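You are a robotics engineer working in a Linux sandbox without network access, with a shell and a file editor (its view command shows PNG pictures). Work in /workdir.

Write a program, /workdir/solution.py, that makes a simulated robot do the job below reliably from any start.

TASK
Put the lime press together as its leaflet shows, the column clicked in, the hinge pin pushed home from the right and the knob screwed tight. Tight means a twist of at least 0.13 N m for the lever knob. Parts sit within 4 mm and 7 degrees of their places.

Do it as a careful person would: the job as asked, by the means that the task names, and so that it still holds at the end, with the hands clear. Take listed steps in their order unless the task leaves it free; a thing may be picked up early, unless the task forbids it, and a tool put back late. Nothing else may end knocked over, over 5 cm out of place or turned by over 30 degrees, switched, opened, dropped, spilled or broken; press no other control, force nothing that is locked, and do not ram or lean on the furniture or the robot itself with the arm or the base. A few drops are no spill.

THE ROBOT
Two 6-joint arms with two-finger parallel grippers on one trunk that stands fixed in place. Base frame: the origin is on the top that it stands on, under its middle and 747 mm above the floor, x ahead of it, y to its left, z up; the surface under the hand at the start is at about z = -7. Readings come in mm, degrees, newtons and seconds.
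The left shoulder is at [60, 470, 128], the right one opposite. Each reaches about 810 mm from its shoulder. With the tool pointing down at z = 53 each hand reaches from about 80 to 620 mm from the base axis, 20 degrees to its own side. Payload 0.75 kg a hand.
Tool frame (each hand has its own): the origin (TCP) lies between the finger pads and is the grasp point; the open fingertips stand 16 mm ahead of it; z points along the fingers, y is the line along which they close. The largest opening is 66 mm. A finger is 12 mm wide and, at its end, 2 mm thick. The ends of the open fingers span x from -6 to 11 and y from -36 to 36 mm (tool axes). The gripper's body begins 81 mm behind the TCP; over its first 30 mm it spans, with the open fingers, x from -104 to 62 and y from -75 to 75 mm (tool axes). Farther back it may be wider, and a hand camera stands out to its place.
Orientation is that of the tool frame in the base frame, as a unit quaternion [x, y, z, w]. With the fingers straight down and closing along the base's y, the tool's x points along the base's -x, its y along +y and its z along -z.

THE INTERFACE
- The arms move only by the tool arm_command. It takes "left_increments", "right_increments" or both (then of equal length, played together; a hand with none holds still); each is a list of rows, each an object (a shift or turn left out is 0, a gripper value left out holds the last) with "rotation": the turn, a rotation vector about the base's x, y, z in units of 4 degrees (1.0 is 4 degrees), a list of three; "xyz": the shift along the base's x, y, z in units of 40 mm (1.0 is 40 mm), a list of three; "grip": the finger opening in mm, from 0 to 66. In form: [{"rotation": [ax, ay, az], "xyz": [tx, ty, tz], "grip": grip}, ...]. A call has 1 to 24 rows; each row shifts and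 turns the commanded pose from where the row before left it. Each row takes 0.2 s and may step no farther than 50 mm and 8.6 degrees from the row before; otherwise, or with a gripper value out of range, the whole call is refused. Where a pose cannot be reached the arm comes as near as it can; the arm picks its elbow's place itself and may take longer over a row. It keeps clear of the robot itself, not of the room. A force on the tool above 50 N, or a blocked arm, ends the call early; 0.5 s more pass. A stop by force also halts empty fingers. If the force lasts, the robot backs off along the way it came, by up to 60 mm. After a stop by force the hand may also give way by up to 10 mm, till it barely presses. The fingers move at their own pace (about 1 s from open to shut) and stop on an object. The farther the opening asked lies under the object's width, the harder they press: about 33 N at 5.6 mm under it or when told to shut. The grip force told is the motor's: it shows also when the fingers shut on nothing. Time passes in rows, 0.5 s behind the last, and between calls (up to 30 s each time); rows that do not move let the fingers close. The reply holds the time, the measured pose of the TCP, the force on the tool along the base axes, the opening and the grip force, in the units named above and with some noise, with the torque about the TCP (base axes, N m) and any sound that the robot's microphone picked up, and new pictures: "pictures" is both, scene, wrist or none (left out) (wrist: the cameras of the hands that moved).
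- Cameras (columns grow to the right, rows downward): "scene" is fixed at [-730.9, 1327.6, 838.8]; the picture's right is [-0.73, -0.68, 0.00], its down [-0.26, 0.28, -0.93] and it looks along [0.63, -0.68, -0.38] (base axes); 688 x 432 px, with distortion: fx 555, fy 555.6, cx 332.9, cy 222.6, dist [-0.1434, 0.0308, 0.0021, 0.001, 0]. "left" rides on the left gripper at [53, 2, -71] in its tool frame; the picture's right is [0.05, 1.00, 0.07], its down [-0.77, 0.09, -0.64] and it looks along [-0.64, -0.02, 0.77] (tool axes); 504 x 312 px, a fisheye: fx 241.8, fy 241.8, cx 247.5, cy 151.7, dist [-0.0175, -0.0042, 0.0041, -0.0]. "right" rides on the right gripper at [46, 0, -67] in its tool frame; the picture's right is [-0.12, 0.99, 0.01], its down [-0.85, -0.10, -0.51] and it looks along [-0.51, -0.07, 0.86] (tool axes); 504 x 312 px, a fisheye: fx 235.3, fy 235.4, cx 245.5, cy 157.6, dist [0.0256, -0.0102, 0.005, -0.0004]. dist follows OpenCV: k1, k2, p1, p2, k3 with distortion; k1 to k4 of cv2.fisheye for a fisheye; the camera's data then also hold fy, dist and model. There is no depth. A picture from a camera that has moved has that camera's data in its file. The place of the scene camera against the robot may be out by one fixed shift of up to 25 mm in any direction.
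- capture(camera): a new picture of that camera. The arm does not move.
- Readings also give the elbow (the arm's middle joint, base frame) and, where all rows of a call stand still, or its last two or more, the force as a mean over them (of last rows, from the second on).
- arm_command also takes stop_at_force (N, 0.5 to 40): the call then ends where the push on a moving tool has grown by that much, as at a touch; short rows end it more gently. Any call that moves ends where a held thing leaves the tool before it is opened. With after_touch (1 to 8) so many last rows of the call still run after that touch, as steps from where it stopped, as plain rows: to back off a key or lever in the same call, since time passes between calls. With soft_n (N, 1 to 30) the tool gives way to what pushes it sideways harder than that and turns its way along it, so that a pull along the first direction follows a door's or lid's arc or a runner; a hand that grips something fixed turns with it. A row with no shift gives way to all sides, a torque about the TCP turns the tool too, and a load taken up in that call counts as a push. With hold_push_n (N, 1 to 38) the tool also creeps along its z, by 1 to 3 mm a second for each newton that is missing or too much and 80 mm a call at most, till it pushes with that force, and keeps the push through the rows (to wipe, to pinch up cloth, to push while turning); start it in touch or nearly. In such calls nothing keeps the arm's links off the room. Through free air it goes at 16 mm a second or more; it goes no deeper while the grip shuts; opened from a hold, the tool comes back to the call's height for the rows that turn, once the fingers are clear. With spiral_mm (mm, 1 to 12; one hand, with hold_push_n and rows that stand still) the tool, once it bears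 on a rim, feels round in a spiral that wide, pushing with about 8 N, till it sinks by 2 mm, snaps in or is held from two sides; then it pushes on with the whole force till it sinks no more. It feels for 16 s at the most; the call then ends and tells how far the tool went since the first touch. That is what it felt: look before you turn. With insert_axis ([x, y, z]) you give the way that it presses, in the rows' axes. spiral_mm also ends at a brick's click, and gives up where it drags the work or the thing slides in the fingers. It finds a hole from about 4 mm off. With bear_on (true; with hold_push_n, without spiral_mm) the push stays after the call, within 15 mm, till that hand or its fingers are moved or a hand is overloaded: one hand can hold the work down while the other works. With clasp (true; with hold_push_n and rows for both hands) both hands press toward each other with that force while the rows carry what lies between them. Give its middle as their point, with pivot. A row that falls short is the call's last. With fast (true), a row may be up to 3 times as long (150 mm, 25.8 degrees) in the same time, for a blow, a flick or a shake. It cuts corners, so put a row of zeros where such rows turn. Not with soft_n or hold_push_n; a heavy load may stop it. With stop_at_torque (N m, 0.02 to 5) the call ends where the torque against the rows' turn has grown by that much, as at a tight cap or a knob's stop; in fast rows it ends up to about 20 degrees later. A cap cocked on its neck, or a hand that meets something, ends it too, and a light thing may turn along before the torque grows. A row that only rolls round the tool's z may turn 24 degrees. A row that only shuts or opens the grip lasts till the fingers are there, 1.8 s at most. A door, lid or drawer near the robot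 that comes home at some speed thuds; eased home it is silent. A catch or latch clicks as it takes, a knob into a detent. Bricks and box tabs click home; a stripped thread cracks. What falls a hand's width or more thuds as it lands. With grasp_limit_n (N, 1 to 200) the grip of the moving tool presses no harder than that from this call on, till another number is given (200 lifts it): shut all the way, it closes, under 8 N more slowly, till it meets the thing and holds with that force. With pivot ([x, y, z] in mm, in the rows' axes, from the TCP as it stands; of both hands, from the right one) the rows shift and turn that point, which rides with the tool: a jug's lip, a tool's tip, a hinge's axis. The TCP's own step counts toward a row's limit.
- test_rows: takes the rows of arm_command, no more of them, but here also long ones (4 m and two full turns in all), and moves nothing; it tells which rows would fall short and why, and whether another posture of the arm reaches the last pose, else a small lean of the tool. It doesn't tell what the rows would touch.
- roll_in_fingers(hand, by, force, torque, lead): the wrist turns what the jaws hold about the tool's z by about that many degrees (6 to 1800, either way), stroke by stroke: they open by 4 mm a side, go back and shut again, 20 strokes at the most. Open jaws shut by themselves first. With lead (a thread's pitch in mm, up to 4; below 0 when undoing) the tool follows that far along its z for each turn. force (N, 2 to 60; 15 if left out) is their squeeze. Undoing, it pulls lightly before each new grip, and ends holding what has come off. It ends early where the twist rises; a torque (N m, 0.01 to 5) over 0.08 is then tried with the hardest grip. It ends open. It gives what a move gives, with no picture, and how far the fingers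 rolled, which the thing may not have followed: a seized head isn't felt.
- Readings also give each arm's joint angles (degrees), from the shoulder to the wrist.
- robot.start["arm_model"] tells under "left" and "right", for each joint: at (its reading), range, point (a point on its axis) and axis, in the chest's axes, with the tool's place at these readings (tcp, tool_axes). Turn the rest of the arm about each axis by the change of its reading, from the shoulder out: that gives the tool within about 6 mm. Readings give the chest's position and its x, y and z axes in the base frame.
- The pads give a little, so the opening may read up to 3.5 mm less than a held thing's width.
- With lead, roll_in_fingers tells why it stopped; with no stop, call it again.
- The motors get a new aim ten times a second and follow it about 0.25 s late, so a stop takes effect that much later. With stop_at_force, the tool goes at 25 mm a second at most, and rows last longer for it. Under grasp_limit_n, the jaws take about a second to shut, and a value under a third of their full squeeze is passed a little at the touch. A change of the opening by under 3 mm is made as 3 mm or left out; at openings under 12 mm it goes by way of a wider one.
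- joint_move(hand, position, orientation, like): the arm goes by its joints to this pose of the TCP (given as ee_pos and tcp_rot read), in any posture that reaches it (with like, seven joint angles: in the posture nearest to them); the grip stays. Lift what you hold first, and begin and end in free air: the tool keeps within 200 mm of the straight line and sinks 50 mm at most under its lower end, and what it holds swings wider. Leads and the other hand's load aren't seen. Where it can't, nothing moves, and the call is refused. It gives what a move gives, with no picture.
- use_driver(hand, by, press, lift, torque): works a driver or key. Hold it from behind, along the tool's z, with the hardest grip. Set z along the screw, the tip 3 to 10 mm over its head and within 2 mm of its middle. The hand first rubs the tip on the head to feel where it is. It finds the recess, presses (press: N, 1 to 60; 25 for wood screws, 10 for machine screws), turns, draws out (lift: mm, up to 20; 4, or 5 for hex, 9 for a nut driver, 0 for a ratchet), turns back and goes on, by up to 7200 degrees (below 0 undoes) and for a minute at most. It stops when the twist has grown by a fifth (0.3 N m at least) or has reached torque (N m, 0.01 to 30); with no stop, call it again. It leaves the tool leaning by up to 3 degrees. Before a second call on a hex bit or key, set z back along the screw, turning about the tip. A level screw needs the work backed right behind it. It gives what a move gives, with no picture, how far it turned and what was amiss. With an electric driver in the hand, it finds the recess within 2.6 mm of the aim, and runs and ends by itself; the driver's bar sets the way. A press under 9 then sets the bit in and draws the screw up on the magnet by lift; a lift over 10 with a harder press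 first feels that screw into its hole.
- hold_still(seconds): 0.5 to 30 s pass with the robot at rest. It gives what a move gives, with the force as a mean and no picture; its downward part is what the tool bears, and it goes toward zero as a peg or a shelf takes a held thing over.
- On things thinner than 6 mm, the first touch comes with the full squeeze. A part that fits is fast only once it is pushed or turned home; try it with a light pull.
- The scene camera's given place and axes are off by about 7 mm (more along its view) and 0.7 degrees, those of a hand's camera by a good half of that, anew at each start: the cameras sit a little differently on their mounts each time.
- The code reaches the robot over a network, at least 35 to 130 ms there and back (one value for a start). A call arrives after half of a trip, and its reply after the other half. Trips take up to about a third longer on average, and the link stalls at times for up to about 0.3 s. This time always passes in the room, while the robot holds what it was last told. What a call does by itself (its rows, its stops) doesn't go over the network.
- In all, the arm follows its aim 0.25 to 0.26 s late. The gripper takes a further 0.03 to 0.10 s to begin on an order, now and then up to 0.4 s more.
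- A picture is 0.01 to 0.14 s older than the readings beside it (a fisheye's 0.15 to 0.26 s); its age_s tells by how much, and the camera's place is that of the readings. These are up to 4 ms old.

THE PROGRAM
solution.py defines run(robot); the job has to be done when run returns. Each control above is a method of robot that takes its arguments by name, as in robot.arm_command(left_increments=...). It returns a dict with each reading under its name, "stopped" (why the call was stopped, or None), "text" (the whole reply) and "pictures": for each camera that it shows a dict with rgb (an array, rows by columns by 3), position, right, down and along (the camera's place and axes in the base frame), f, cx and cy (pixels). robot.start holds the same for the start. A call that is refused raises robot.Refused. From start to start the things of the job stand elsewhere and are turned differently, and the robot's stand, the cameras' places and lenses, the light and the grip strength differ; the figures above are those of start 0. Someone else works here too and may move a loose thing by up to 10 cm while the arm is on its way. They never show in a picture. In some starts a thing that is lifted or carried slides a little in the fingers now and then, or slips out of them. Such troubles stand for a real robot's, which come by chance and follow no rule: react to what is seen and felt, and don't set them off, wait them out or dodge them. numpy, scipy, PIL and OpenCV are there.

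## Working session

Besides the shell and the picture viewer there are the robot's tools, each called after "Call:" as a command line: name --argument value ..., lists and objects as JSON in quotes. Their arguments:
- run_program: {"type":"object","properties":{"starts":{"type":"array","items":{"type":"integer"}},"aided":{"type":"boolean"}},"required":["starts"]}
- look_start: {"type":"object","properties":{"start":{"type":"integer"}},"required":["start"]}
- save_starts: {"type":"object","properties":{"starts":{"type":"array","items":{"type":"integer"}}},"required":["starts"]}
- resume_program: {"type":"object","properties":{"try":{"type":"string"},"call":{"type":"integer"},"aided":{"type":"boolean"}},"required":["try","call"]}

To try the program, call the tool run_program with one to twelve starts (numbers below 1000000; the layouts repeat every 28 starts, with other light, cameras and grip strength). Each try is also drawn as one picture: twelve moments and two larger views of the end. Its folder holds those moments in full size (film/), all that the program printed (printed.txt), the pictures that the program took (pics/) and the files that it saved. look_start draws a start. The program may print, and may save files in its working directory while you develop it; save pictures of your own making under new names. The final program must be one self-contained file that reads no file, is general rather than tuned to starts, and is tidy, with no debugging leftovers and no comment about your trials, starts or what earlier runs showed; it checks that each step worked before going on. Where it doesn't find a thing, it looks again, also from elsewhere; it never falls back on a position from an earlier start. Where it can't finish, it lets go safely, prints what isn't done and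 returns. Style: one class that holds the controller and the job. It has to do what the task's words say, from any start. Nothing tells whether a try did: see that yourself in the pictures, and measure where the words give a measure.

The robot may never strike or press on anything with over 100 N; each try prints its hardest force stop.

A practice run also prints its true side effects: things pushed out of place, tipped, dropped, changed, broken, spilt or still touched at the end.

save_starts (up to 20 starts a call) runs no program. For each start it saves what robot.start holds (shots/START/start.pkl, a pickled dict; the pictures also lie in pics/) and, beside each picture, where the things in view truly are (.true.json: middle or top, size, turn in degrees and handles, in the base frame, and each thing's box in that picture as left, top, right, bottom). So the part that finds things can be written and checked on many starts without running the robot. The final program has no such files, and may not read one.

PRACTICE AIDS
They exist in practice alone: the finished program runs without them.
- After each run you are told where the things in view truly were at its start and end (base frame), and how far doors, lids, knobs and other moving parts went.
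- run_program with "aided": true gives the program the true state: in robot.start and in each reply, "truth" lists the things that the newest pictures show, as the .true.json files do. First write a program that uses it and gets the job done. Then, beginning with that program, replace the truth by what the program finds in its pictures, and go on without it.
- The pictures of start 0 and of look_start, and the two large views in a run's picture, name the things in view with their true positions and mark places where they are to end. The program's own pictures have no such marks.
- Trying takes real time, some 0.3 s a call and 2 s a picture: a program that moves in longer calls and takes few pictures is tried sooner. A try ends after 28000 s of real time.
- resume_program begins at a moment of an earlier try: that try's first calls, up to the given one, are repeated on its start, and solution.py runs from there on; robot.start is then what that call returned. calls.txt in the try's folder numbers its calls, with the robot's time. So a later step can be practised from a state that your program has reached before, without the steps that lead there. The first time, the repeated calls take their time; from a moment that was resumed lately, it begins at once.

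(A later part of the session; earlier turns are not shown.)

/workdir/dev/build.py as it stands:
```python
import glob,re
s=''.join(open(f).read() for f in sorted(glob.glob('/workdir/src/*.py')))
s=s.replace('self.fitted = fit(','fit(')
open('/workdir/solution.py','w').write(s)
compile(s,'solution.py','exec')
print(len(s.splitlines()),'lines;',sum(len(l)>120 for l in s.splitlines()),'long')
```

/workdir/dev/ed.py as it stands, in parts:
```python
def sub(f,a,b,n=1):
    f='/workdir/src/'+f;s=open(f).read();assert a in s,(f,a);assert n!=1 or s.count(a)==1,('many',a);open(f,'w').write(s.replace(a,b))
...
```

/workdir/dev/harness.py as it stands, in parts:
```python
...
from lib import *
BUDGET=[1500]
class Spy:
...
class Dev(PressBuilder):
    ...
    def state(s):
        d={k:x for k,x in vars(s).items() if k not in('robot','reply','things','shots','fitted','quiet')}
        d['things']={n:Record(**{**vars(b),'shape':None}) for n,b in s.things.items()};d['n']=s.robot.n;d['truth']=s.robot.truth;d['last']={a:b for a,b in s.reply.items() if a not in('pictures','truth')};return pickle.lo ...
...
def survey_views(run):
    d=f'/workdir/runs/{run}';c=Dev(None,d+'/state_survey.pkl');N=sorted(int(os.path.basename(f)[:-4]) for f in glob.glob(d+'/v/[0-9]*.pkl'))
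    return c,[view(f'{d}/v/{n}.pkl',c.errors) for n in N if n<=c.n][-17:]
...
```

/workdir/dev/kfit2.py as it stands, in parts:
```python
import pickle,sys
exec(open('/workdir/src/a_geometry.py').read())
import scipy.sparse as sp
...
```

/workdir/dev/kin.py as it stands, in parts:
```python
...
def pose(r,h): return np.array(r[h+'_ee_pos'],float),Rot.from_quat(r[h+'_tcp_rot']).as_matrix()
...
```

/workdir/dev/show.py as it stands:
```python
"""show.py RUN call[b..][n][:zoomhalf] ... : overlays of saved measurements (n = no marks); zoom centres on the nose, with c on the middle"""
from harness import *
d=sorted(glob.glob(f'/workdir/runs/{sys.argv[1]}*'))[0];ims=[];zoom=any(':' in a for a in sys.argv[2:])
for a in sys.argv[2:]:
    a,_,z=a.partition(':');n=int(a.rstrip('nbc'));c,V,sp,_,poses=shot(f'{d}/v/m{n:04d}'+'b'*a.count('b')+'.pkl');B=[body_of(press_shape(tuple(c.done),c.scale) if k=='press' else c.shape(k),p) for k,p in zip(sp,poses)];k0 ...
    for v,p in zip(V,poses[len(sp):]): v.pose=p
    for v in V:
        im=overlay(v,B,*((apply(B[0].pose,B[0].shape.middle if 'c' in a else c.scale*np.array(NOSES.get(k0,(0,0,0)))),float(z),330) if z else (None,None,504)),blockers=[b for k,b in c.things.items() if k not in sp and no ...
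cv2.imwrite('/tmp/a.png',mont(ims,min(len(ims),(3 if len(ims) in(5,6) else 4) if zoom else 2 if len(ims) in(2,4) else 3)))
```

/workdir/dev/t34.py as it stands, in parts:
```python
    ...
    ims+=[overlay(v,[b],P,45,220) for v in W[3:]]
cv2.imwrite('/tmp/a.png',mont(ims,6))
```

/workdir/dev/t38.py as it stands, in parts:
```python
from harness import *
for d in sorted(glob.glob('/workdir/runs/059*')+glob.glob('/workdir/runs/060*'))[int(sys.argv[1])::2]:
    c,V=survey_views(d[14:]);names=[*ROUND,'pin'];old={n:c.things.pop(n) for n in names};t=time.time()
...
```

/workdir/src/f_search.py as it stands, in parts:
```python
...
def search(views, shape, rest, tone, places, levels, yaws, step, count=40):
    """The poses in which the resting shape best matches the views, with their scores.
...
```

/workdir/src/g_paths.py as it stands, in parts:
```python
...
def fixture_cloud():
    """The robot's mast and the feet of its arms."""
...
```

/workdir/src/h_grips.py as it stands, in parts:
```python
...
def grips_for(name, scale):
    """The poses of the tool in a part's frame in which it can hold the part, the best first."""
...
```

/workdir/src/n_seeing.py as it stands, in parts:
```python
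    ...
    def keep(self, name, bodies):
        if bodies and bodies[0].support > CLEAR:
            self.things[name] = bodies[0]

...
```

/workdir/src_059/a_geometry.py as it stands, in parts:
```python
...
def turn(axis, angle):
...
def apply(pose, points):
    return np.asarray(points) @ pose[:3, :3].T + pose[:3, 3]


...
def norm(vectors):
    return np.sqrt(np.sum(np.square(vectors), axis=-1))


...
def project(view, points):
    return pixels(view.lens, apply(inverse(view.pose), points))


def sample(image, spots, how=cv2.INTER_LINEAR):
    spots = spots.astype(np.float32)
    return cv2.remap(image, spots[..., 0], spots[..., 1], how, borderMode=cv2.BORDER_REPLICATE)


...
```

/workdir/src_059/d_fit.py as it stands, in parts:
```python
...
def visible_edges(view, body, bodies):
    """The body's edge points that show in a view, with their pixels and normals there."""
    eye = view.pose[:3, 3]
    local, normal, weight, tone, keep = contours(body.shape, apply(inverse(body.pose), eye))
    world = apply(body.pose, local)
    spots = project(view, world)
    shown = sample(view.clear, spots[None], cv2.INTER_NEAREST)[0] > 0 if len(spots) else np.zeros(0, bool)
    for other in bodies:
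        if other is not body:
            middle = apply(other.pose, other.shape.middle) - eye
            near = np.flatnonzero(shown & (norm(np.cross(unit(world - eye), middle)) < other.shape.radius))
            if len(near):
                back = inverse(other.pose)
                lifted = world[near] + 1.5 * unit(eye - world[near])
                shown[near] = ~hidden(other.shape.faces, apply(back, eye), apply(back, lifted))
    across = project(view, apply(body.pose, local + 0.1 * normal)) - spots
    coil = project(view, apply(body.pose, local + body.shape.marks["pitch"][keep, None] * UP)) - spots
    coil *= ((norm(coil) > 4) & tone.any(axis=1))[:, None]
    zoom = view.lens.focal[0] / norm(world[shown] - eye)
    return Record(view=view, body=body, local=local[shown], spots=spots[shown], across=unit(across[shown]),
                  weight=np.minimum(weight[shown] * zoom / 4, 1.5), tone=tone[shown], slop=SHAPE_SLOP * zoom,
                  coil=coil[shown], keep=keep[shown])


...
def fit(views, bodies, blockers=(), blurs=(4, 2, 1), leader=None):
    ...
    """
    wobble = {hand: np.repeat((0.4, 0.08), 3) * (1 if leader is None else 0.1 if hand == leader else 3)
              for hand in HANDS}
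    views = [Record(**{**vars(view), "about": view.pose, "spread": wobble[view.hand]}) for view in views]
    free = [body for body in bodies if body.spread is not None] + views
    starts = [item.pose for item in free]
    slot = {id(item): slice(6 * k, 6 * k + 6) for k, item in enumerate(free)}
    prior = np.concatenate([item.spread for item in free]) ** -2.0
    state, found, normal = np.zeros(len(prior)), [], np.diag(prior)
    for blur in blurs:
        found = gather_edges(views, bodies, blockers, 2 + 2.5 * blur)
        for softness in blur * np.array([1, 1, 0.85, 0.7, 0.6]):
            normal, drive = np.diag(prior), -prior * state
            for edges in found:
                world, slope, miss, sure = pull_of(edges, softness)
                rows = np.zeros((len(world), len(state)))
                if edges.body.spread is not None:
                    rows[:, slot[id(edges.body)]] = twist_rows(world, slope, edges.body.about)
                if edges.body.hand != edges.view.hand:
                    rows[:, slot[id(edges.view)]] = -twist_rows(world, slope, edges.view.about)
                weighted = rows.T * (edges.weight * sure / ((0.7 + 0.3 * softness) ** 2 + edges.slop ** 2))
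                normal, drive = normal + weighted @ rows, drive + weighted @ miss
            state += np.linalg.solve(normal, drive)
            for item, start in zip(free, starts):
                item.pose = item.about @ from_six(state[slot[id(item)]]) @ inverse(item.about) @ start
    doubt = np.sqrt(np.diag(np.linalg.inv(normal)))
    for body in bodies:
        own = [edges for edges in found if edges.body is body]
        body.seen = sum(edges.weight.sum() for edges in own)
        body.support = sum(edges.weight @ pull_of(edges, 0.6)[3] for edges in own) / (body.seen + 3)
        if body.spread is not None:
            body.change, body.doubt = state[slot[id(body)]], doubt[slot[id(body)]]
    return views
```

```bash
cd /workdir/dev && cat mont.py | head -20; cat > t39.py <<'EOF'
from harness import *
I=[]
for d in sorted(glob.glob('/workdir/runs/059*')+glob.glob('/workdir/runs/060*')):
    c,V=survey_views(d[14:]);F=c.things['leaflet'].pose@turn('y',-54)
    x=np.arange(330,0,-1.1);y=np.arange(212,-212,-1.1);W=apply(F,np.stack(np.broadcast_arrays(x[:,None],y[None],0),-1))
    v=max(V,key=lambda v:sample(v.clear,project(v,W),cv2.INTER_NEAREST).mean()-norm(v.pose[:3,3]-W.mean((0,1)))/3000)
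    im=sample(np.ascontiguousarray(v.rgb[...,::-1]),project(v,W),cv2.INTER_CUBIC);cv2.putText(im,d[-2:],(4,16),0,0.6,(0,0,255),2);I.append(im)
cv2.imwrite('/tmp/a.png',np.vstack([np.hstack(I[k:k+5]) for k in range(0,20,5)]))
EOF
python t39.py; ls ../shots | sort -n | tr '\n' ' '
```

```text
import sys,cv2,numpy as np
def mont(ims,cols,scale=1.0,rot=False):
    ims=[cv2.imread(i) if isinstance(i,str) else i for i in ims]
    if rot: ims=[i[::-1,::-1] for i in ims]
    ims=[cv2.resize(i,None,fx=scale,fy=scale,interpolation=cv2.INTER_CUBIC if scale>1 else cv2.INTER_AREA) for i in ims]
    h=max(i.shape[0] for i in ims); w=max(i.shape[1] for i in ims)
    rows=(len(ims)+cols-1)//cols
    M=np.zeros((rows*h,cols*w,3),np.uint8)
    for k,i in enumerate(ims): M[k//cols*h:k//cols*h+i.shape[0],k%cols*w:k%cols*w+i.shape[1]]=i
    return M
if __name__=='__main__':
    cv2.imwrite(sys.argv[1],mont(sys.argv[5:],int(sys.argv[2]),float(sys.argv[3]),sys.argv[4]=='r'))
```

View /tmp/a.png

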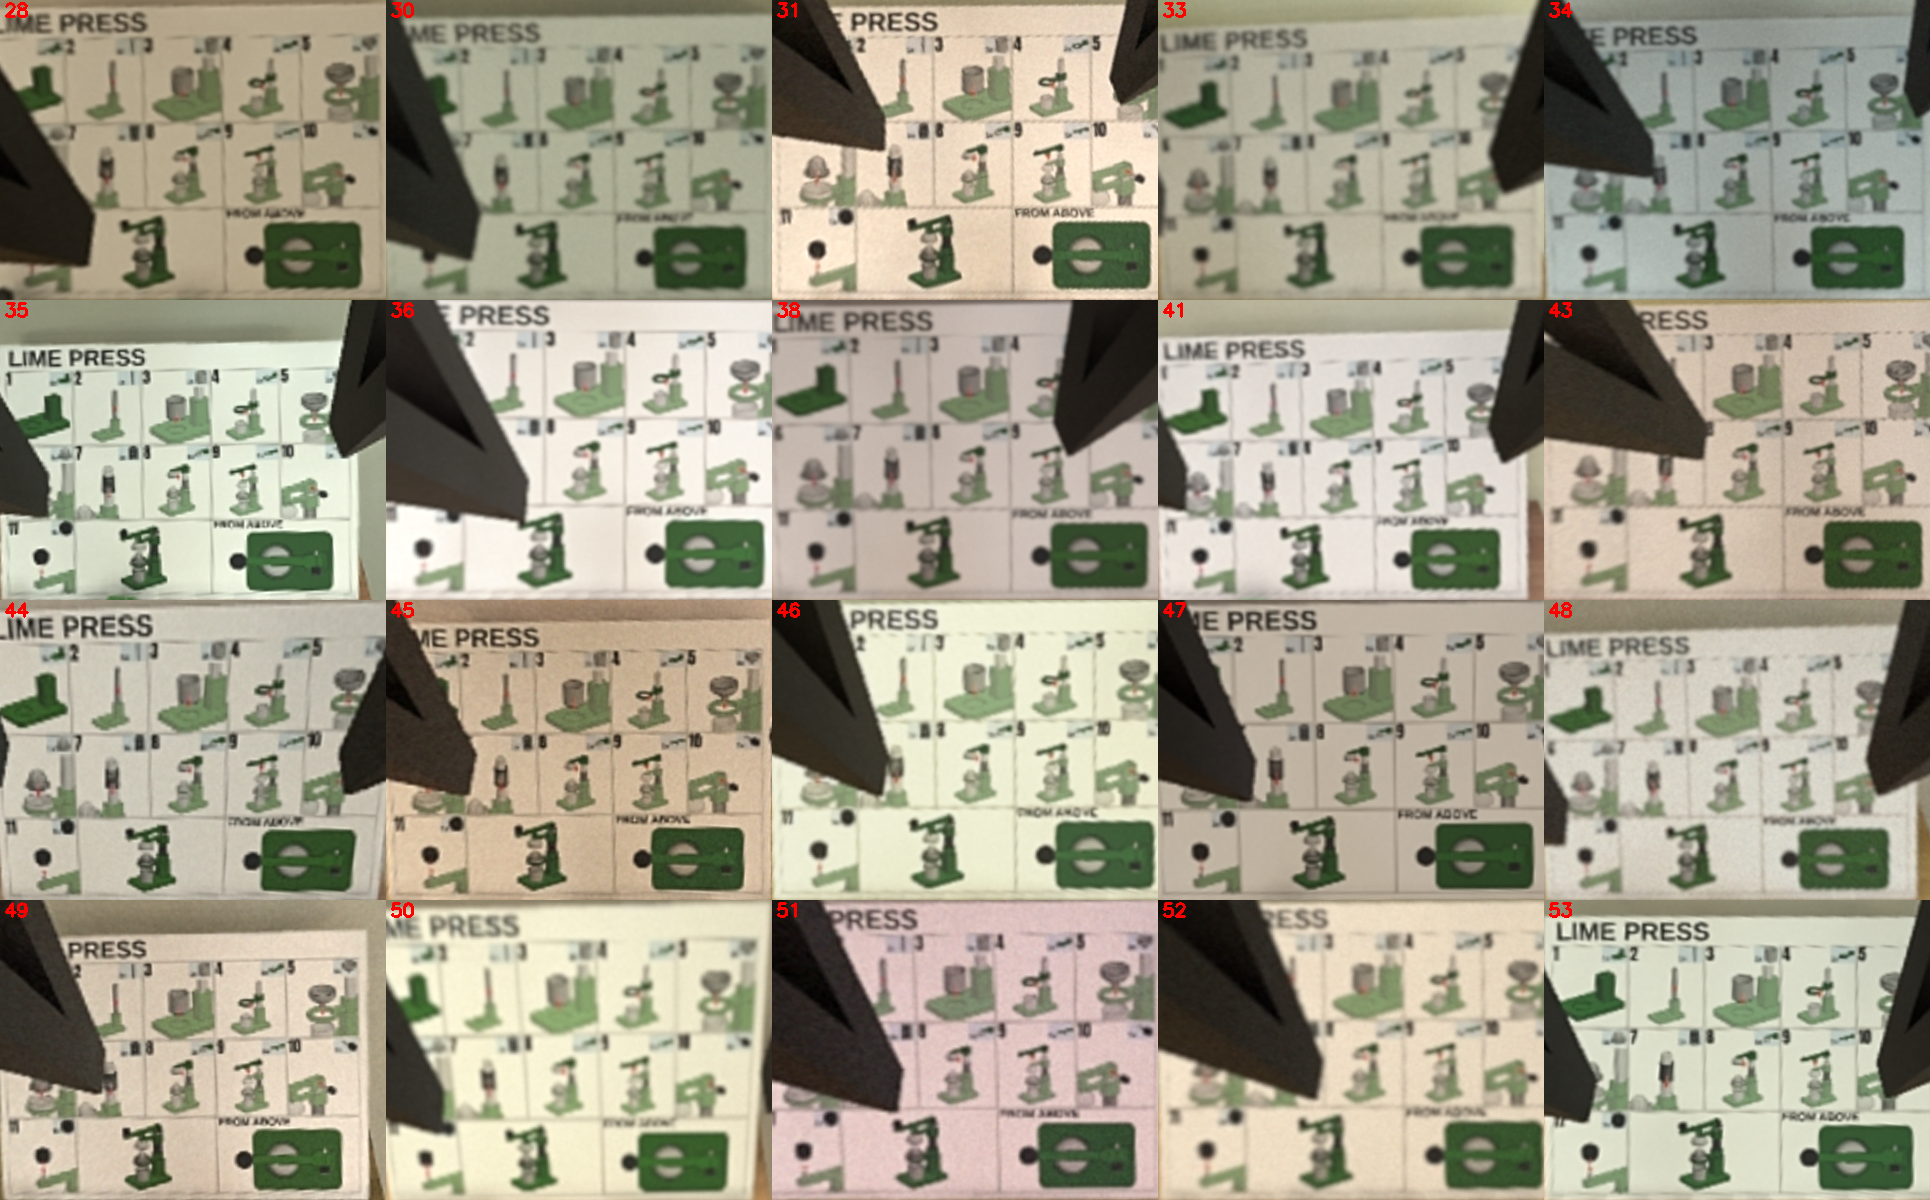

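```bash
cd /workdir && awk 'length>120 {print FILENAME":"FNR": "$0}' src/*.py; grep -n "\.keep\b\|\.doubt\|\.change\b\|\.seen\b" src/*.py dev/harness.py dev/lib.py dev/show.py; python -m pyflakes --version 2>&1 | head -1; sed -n 1,60p src/a_geometry.py
```

```text
src/n_seeing.py:36:         spots, taken = np.concatenate(spots), KDTree(np.r_[self.clutter[:0 if name == "pin" else None], fixture_cloud()])
src/o_planning.py:108:         any_way = [Record(hand=hand, grip=grip, cost=grip.cost) for grip in grips_for(name, self.scale) for hand in HANDS]
src/p_handling.py:269:         return apply(self.things[name].pose if pose is None else pose, self.scale * np.array(NOSES.get(name, (0, 0, 0))))
src/p_handling.py:516:         """Takes the knob anew and turns it through the wrist's angles.  Returns the twists, up to one that is enough."""
src/d_fit.py:128:        body.seen = sum(edges.weight.sum() for edges in own)
src/d_fit.py:129:        body.support = sum(edges.weight @ pull_of(edges, 0.6)[3] for edges in own) / (body.seen + 3)
src/d_fit.py:131:            body.change, body.doubt = state[slot[id(body)]], doubt[slot[id(body)]]
src/n_seeing.py:107:            self.keep(name, self.rated(name, views, found))
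src/n_seeing.py:110:            self.keep("column", self.rated("column", views, [(0.5, seat), (0.5, seat @ turn("z", 90))]))
src/n_seeing.py:111:        self.keep("lever", self.sightings("lever", views))
dev/harness.py:50:        say(s.robot.n,'m'+tag,*[f'{n} s{b.support:.2f}/{b.seen:.0f} {ch(n,b)}' for n,b in zip(spreads,B)])
python3.13: No module named pyflakes
"""Puts the lime press together with two arms and their hand cameras.

The arms first calibrate themselves from a survey of the table.  Parts are found and measured by
fitting the edges of their shapes to the pictures, also while they are held.  Lengths are in mm and
angles in degrees; a pose is a 4 x 4 matrix.
"""
import functools
import itertools
import math
from types import SimpleNamespace as Record

import cv2
import numpy as np
from scipy import ndimage, sparse
from scipy.sparse.csgraph import dijkstra
from scipy.spatial import ConvexHull, KDTree
from scipy.spatial.transform import Rotation

# ---------------------------------------------------------------- poses


def shift(x=0.0, y=0.0, z=0.0):
    pose = np.eye(4)
    pose[:3, 3] = x, y, z
    return pose


def turn(axis, angle):
    i, j = {"x": (1, 2), "y": (2, 0), "z": (0, 1)}[axis]
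    pose = np.eye(4)
    pose[i, i] = pose[j, j] = np.cos(np.radians(angle))
    pose[j, i] = np.sin(np.radians(angle))
    pose[i, j] = -pose[j, i]
    return pose


def pose_of(position, axes):
    pose = shift(*position)
    pose[:3, :3] = axes
    return pose


def from_six(six):
    """The pose with this shift and this rotation vector."""
    return pose_of(six[:3], cv2.Rodrigues(np.radians(six[3:]))[0])


def to_six(pose):
    return np.r_[pose[:3, 3], Rotation.from_matrix(pose[:3, :3]).as_rotvec(degrees=True)]


def inverse(pose):
    return pose_of(-pose[:3, 3] @ pose[:3, :3], pose[:3, :3].T)


def apply(pose, points):
    return np.asarray(points) @ pose[:3, :3].T + pose[:3, 3]


def step_between(a, b):
```

```bash
cd /workdir/dev && cat > e3.py <<'EOF'
from ed import *
sub('n_seeing.py','''        spots, taken = np.concatenate(spots), KDTree(np.r_[self.clutter[:0 if name == "pin" else None], fixture_cloud()])
''','''        spots = np.concatenate(spots)
        taken = KDTree(fixture_cloud() if name == "pin" else np.r_[self.clutter, fixture_cloud()])
''')
sub('o_planning.py','''        any_way = [Record(hand=hand, grip=grip, cost=grip.cost) for grip in grips_for(name, self.scale) for hand in HANDS]
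''','''        any_way = [Record(hand=hand, grip=grip, cost=grip.cost)
                   for grip in grips_for(name, self.scale) for hand in HANDS]
''')
sub('p_handling.py','''        return apply(self.things[name].pose if pose is None else pose, self.scale * np.array(NOSES.get(name, (0, 0, 0))))
''','''        point = self.scale * np.array(NOSES.get(name, (0, 0, 0)))
        return apply(self.things[name].pose if pose is None else pose, point)
''')
sub('p_handling.py','''"""Takes the knob anew and turns it through the wrist's angles.  Returns the twists, up to one that is enough."""''',
'''"""Takes the knob anew and turns it through the wrist's angles till the twist is enough.  Returns the twists."""''')
sub('d_fit.py',', keep=keep[shown])',')')
sub('d_fit.py','''    doubt = np.sqrt(np.diag(np.linalg.inv(normal)))
''','')
sub('d_fit.py','''        if body.spread is not None:
            body.change, body.doubt = state[slot[id(body)]], doubt[slot[id(body)]]
''','')
sub('d_fit.py','state, found, normal = np.zeros(len(prior)), [], np.diag(prior)','state, found = np.zeros(len(prior)), []')
EOF
PYTHONPATH=. python e3.py; cd ..; python dev/build.py; cat > dev/unused.py <<'EOF'
import ast,re,collections
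s=open('/workdir/solution.py').read();t=ast.parse(s);W=collections.Counter(re.findall(r'\w+',s))
print('unused defs',[n.name for n in ast.walk(t) if isinstance(n,ast.FunctionDef) and W[n.name]<2])
print('once',[n.id for n in ast.walk(t) if isinstance(n,ast.Name) and isinstance(n.ctx,ast.Store) and W[n.id]<2])
for f in ast.walk(t):
    if isinstance(f,ast.FunctionDef):
        st={n.id for n in ast.walk(f) if isinstance(n,ast.Name) and isinstance(n.ctx,ast.Store)}|{a.arg for a in f.args.args};ld={n.id for n in ast.walk(f) if isinstance(n,ast.Name) and isinstance(n.ctx,ast.Load)}
        if st-ld-{'_'}: print(f.name,st-ld-{'_'})
A={n.attr for n in ast.walk(t) if isinstance(n,ast.Attribute) and isinstance(n.ctx,ast.Load)}
print('fields',{k.arg for n in ast.walk(t) if isinstance(n,ast.Call) and getattr(n.func,'id','')=='Record' for k in n.keywords}-A, {n.attr for n in ast.walk(t) if isinstance(n,ast.Attribute) and isinstance(n.ctx,ast.Store)}-A)
print('blank3',[s[:m.start()].count('\n') for m in re.finditer(r'\n{4,}',s)],'blank2 in class',[s[:m.start()].count('\n') for m in re.finditer(r'\n{3}    ',s)])
EOF
python dev/unused.py
```

```text
2460 lines; 0 long
unused defs ['wrap', '__init__']
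once []
fields {None} set()
blank3 [343, 803] blank2 in class []
```

```bash
cd /workdir && grep -n "def wrap" -A4 src/a_geometry.py; cd dev; python - <<'EOF'
import re
f='/workdir/src/a_geometry.py';s=open(f).read();m=re.search(r'def wrap\(.*?\n\n\n',s,re.S);open(f,'w').write(s.replace(m.group(0),''));open('lib.py','a').write('\n'+m.group(0))
b=open('build.py').read().replace("open('/workdir/solution.py'","s=re.sub(r'\\n{4,}','\\n\\n\\n',s)\nopen('/workdir/solution.py'");open('build.py','w').write(b)
EOF
cd ..; python dev/build.py; python dev/unused.py; cp -r src src_061; cat dev/whole.py; df -h /workdir | tail -1
```

```text
81:def wrap(angle):
82-    return (angle + 180) % 360 - 180
83-
84-
85-def heading(vector):
2454 lines; 0 long
unused defs ['__init__']
once []
fields {None} set()
blank3 [] blank2 in class []
import sys; sys.path.insert(0,'/workdir/dev')
from harness import *
def run(robot):
    c=Dev(robot);guarded(c,c.build)
/dev/vda        252G  7.2G   74G   9% /
```

Call:
run_program --starts '[54,55]'

```text
start 54: the program ran to its end; ended at 1508 s after 1196 calls; force stops 0; side effects: none; picture: runs/061_start54/film.png
truly, at the start (base frame, mm): lime press base middle [430.0, -197.0, 36.0], turned -58.0 degrees; steel juice cup middle [263.0, -315.0, 18.0], turned -11.0 degrees; funnel holder middle [626.0, -44.0, 6.0], turned -37.0 degrees; press funnel middle [442.0, 184.0, 12.0], turned -65.0 degrees; strainer cone middle [200.0, -524.0, 11.0], turned 155.0 degrees; return spring middle [276.0, -482.0, 15.0], turned -148.0 degrees; press head middle [453.0, -400.0, 9.0], turned 36.0 degrees; press lever middle [331.0, -45.0, 17.0], turned 111.0 degrees; hinge pin middle [301.0, 111.0, 12.0], turned -90.0 degrees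; press column middle [333.0, 98.0, 88.0], turned 92.0 degrees; lever knob middle [224.0, -137.0, 7.0], turned -61.0 degrees; press parts rack middle [263.0, 55.0, 13.0], turned -88.0 degrees; green clay cup middle [358.0, 313.0, 18.0], turned -45.0 degrees; lime press leaflet middle [665.0, -395.0, 121.0], turned -87.0 degrees; yellow clay cup middle [279.0, 371.0, 18.0], turned -25.0 degrees
truly, at the end (base frame, mm): lime press base middle [189.0, -149.0, 36.0], turned -131.0 degrees; steel juice cup middle [170.0, -132.0, 29.0], turned -81.0 degrees; funnel holder middle [192.0, -153.0, 93.0], turned -131.0 degrees; press funnel middle [170.0, -133.0, 82.0], turned -130.0 degrees; strainer cone middle [170.0, -133.0, 110.0], turned -96.0 degrees; return spring middle [228.0, -183.0, 130.0], turned -112.0 degrees; press head middle [195.0, -155.0, 168.0], turned -131.0 degrees; press lever middle [173.0, -133.0, 209.0], turned -132.0 degrees; hinge pin middle [226.0, -186.0, 210.0], turned -131.0 degrees; press column middle [228.0, -183.0, 135.0], turned 49.0 degrees; lever knob middle [116.0, -82.0, 235.0], turned -22.0 degrees; yellow clay cup middle [279.0, 371.0, 18.0], turned -25.0 degrees; blue clay cup middle [337.0, 480.0, 18.0], turned -128.0 degrees; green clay cup middle [358.0, 313.0, 18.0], turned -45.0 degrees
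The lime press is put together.

start 55: the program ran to its end; ended at 1517 s after 1167 calls; force stops 0; side effects: none; picture: runs/061_start55/film.png
truly, at the start (base frame, mm): lime press base middle [394.0, 10.0, 44.0], turned -158.0 degrees; steel juice cup middle [103.0, -45.0, 25.0], turned -52.0 degrees; funnel holder middle [436.0, -165.0, 13.0], turned -77.0 degrees; press funnel middle [526.0, 78.0, 19.0], turned -34.0 degrees; strainer cone middle [218.0, -24.0, 17.0], turned 49.0 degrees; return spring middle [533.0, -278.0, 22.0], turned 171.0 degrees; press head middle [280.0, -280.0, 16.0], turned 35.0 degrees; press lever middle [418.0, 220.0, 35.0], turned -104.0 degrees; hinge pin middle [297.0, 329.0, 8.0], turned -99.0 degrees; press column middle [414.0, 262.0, 95.0], turned 87.0 degrees; lever knob middle [132.0, 48.0, 14.0], turned 45.0 degrees; press parts rack middle [340.0, 225.0, 20.0], turned -93.0 degrees; green clay cup middle [293.0, 451.0, 25.0], turned -41.0 degrees; lime press leaflet middle [669.0, -213.0, 130.0], turned -85.0 degrees
truly, at the end (base frame, mm): lime press base middle [246.0, -6.0, 44.0], turned -1.0 degrees; steel juice cup middle [245.0, -32.0, 36.0], turned -98.0 degrees; funnel holder middle [246.0, -1.0, 101.0], turned -2.0 degrees; press funnel middle [245.0, -32.0, 90.0], turned -2.0 degrees; strainer cone middle [245.0, -32.0, 118.0], turned -58.0 degrees; return spring middle [247.0, 46.0, 138.0], turned -22.0 degrees; press head middle [246.0, 2.0, 176.0], turned -1.0 degrees; press lever middle [245.0, -29.0, 217.0], turned -1.0 degrees; hinge pin middle [250.0, 46.0, 218.0], turned -2.0 degrees; press column middle [247.0, 46.0, 143.0], turned -1.0 degrees; lever knob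 middle [244.0, -105.0, 243.0], turned -2.0 degrees; green clay cup middle [293.0, 451.0, 25.0], turned -41.0 degrees; yellow clay cup middle [242.0, 578.0, 25.0], turned -81.0 degrees; press parts rack middle [340.0, 225.0, 20.0], turned -93.0 degrees
The lime press is put together.
```

View /workdir/runs/061_start54/film.png

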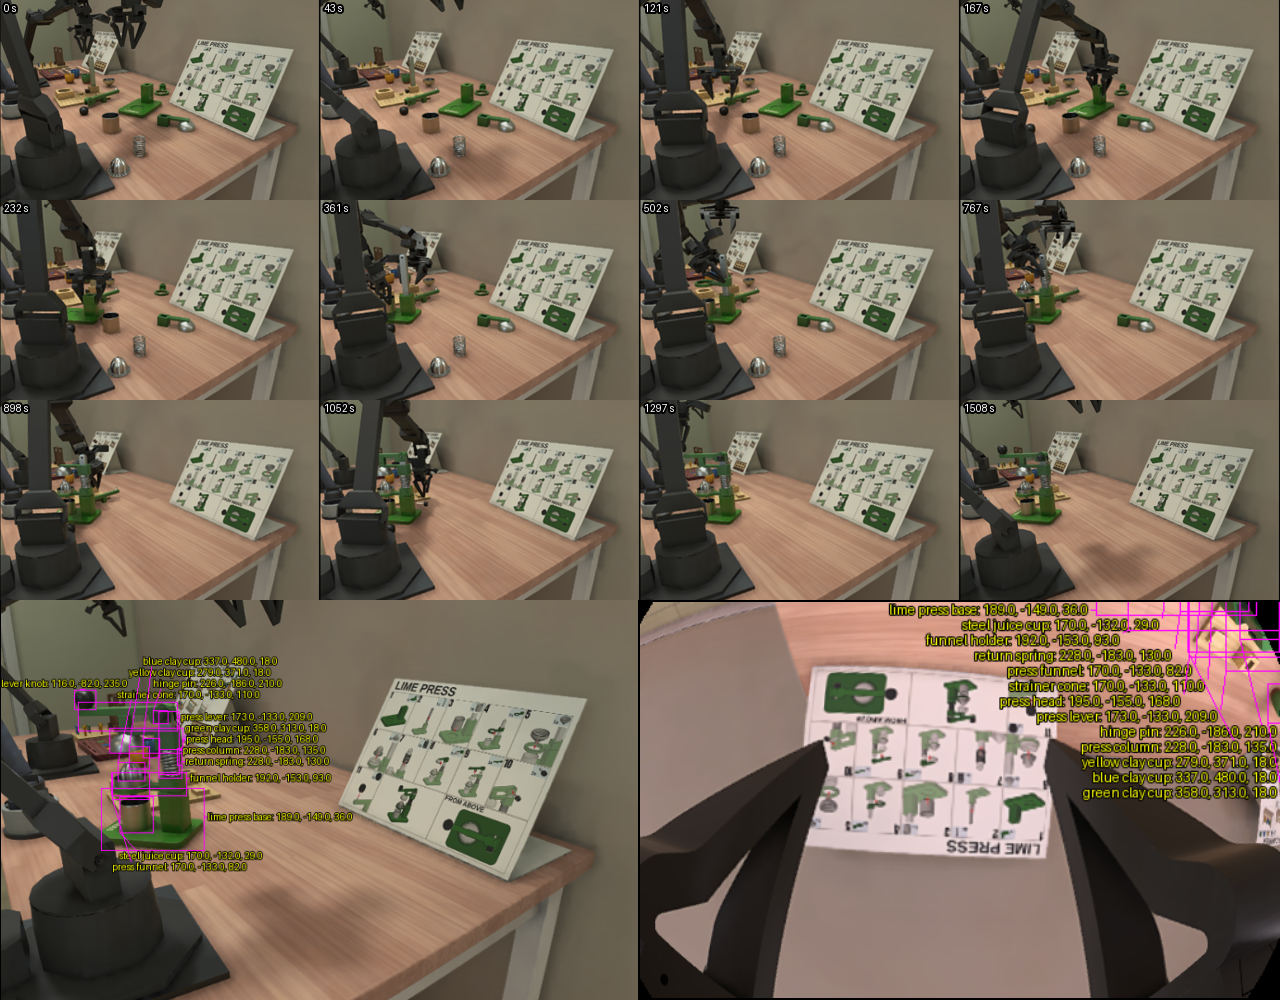

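```bash
cd /workdir && cp solution.py dev/solution_061.py && ls runs/061_start54 runs/061_start54/film && tail -5 runs/061_start54/calls.txt | cut -c1-200; du -sh runs/061_start54
```

```text
runs/061_start54:
calls.txt
film
film.png
pics
printed.txt
solution.py

runs/061_start54/film:
00_0s.png
01_43s.png
02_121s.png
03_167s.png
04_232s.png
05_361s.png
06_502s.png
07_767s.png
08_898s.png
09_1052s.png
10_1297s.png
11_1508s.png
1192 1497.8 s arm_command
1193 1498.9 s hold_still
1194 1499.0 s capture
1195 1504.2 s arm_command
1196 1508.0 s arm_command
41M	runs/061_start54
```

```bash
cd /workdir && sed -i 's/^BUDGET=\[1500\]/BUDGET=[2000]/' dev/harness.py && cp dev/whole.py solution.py
```

```text
(no output)
```

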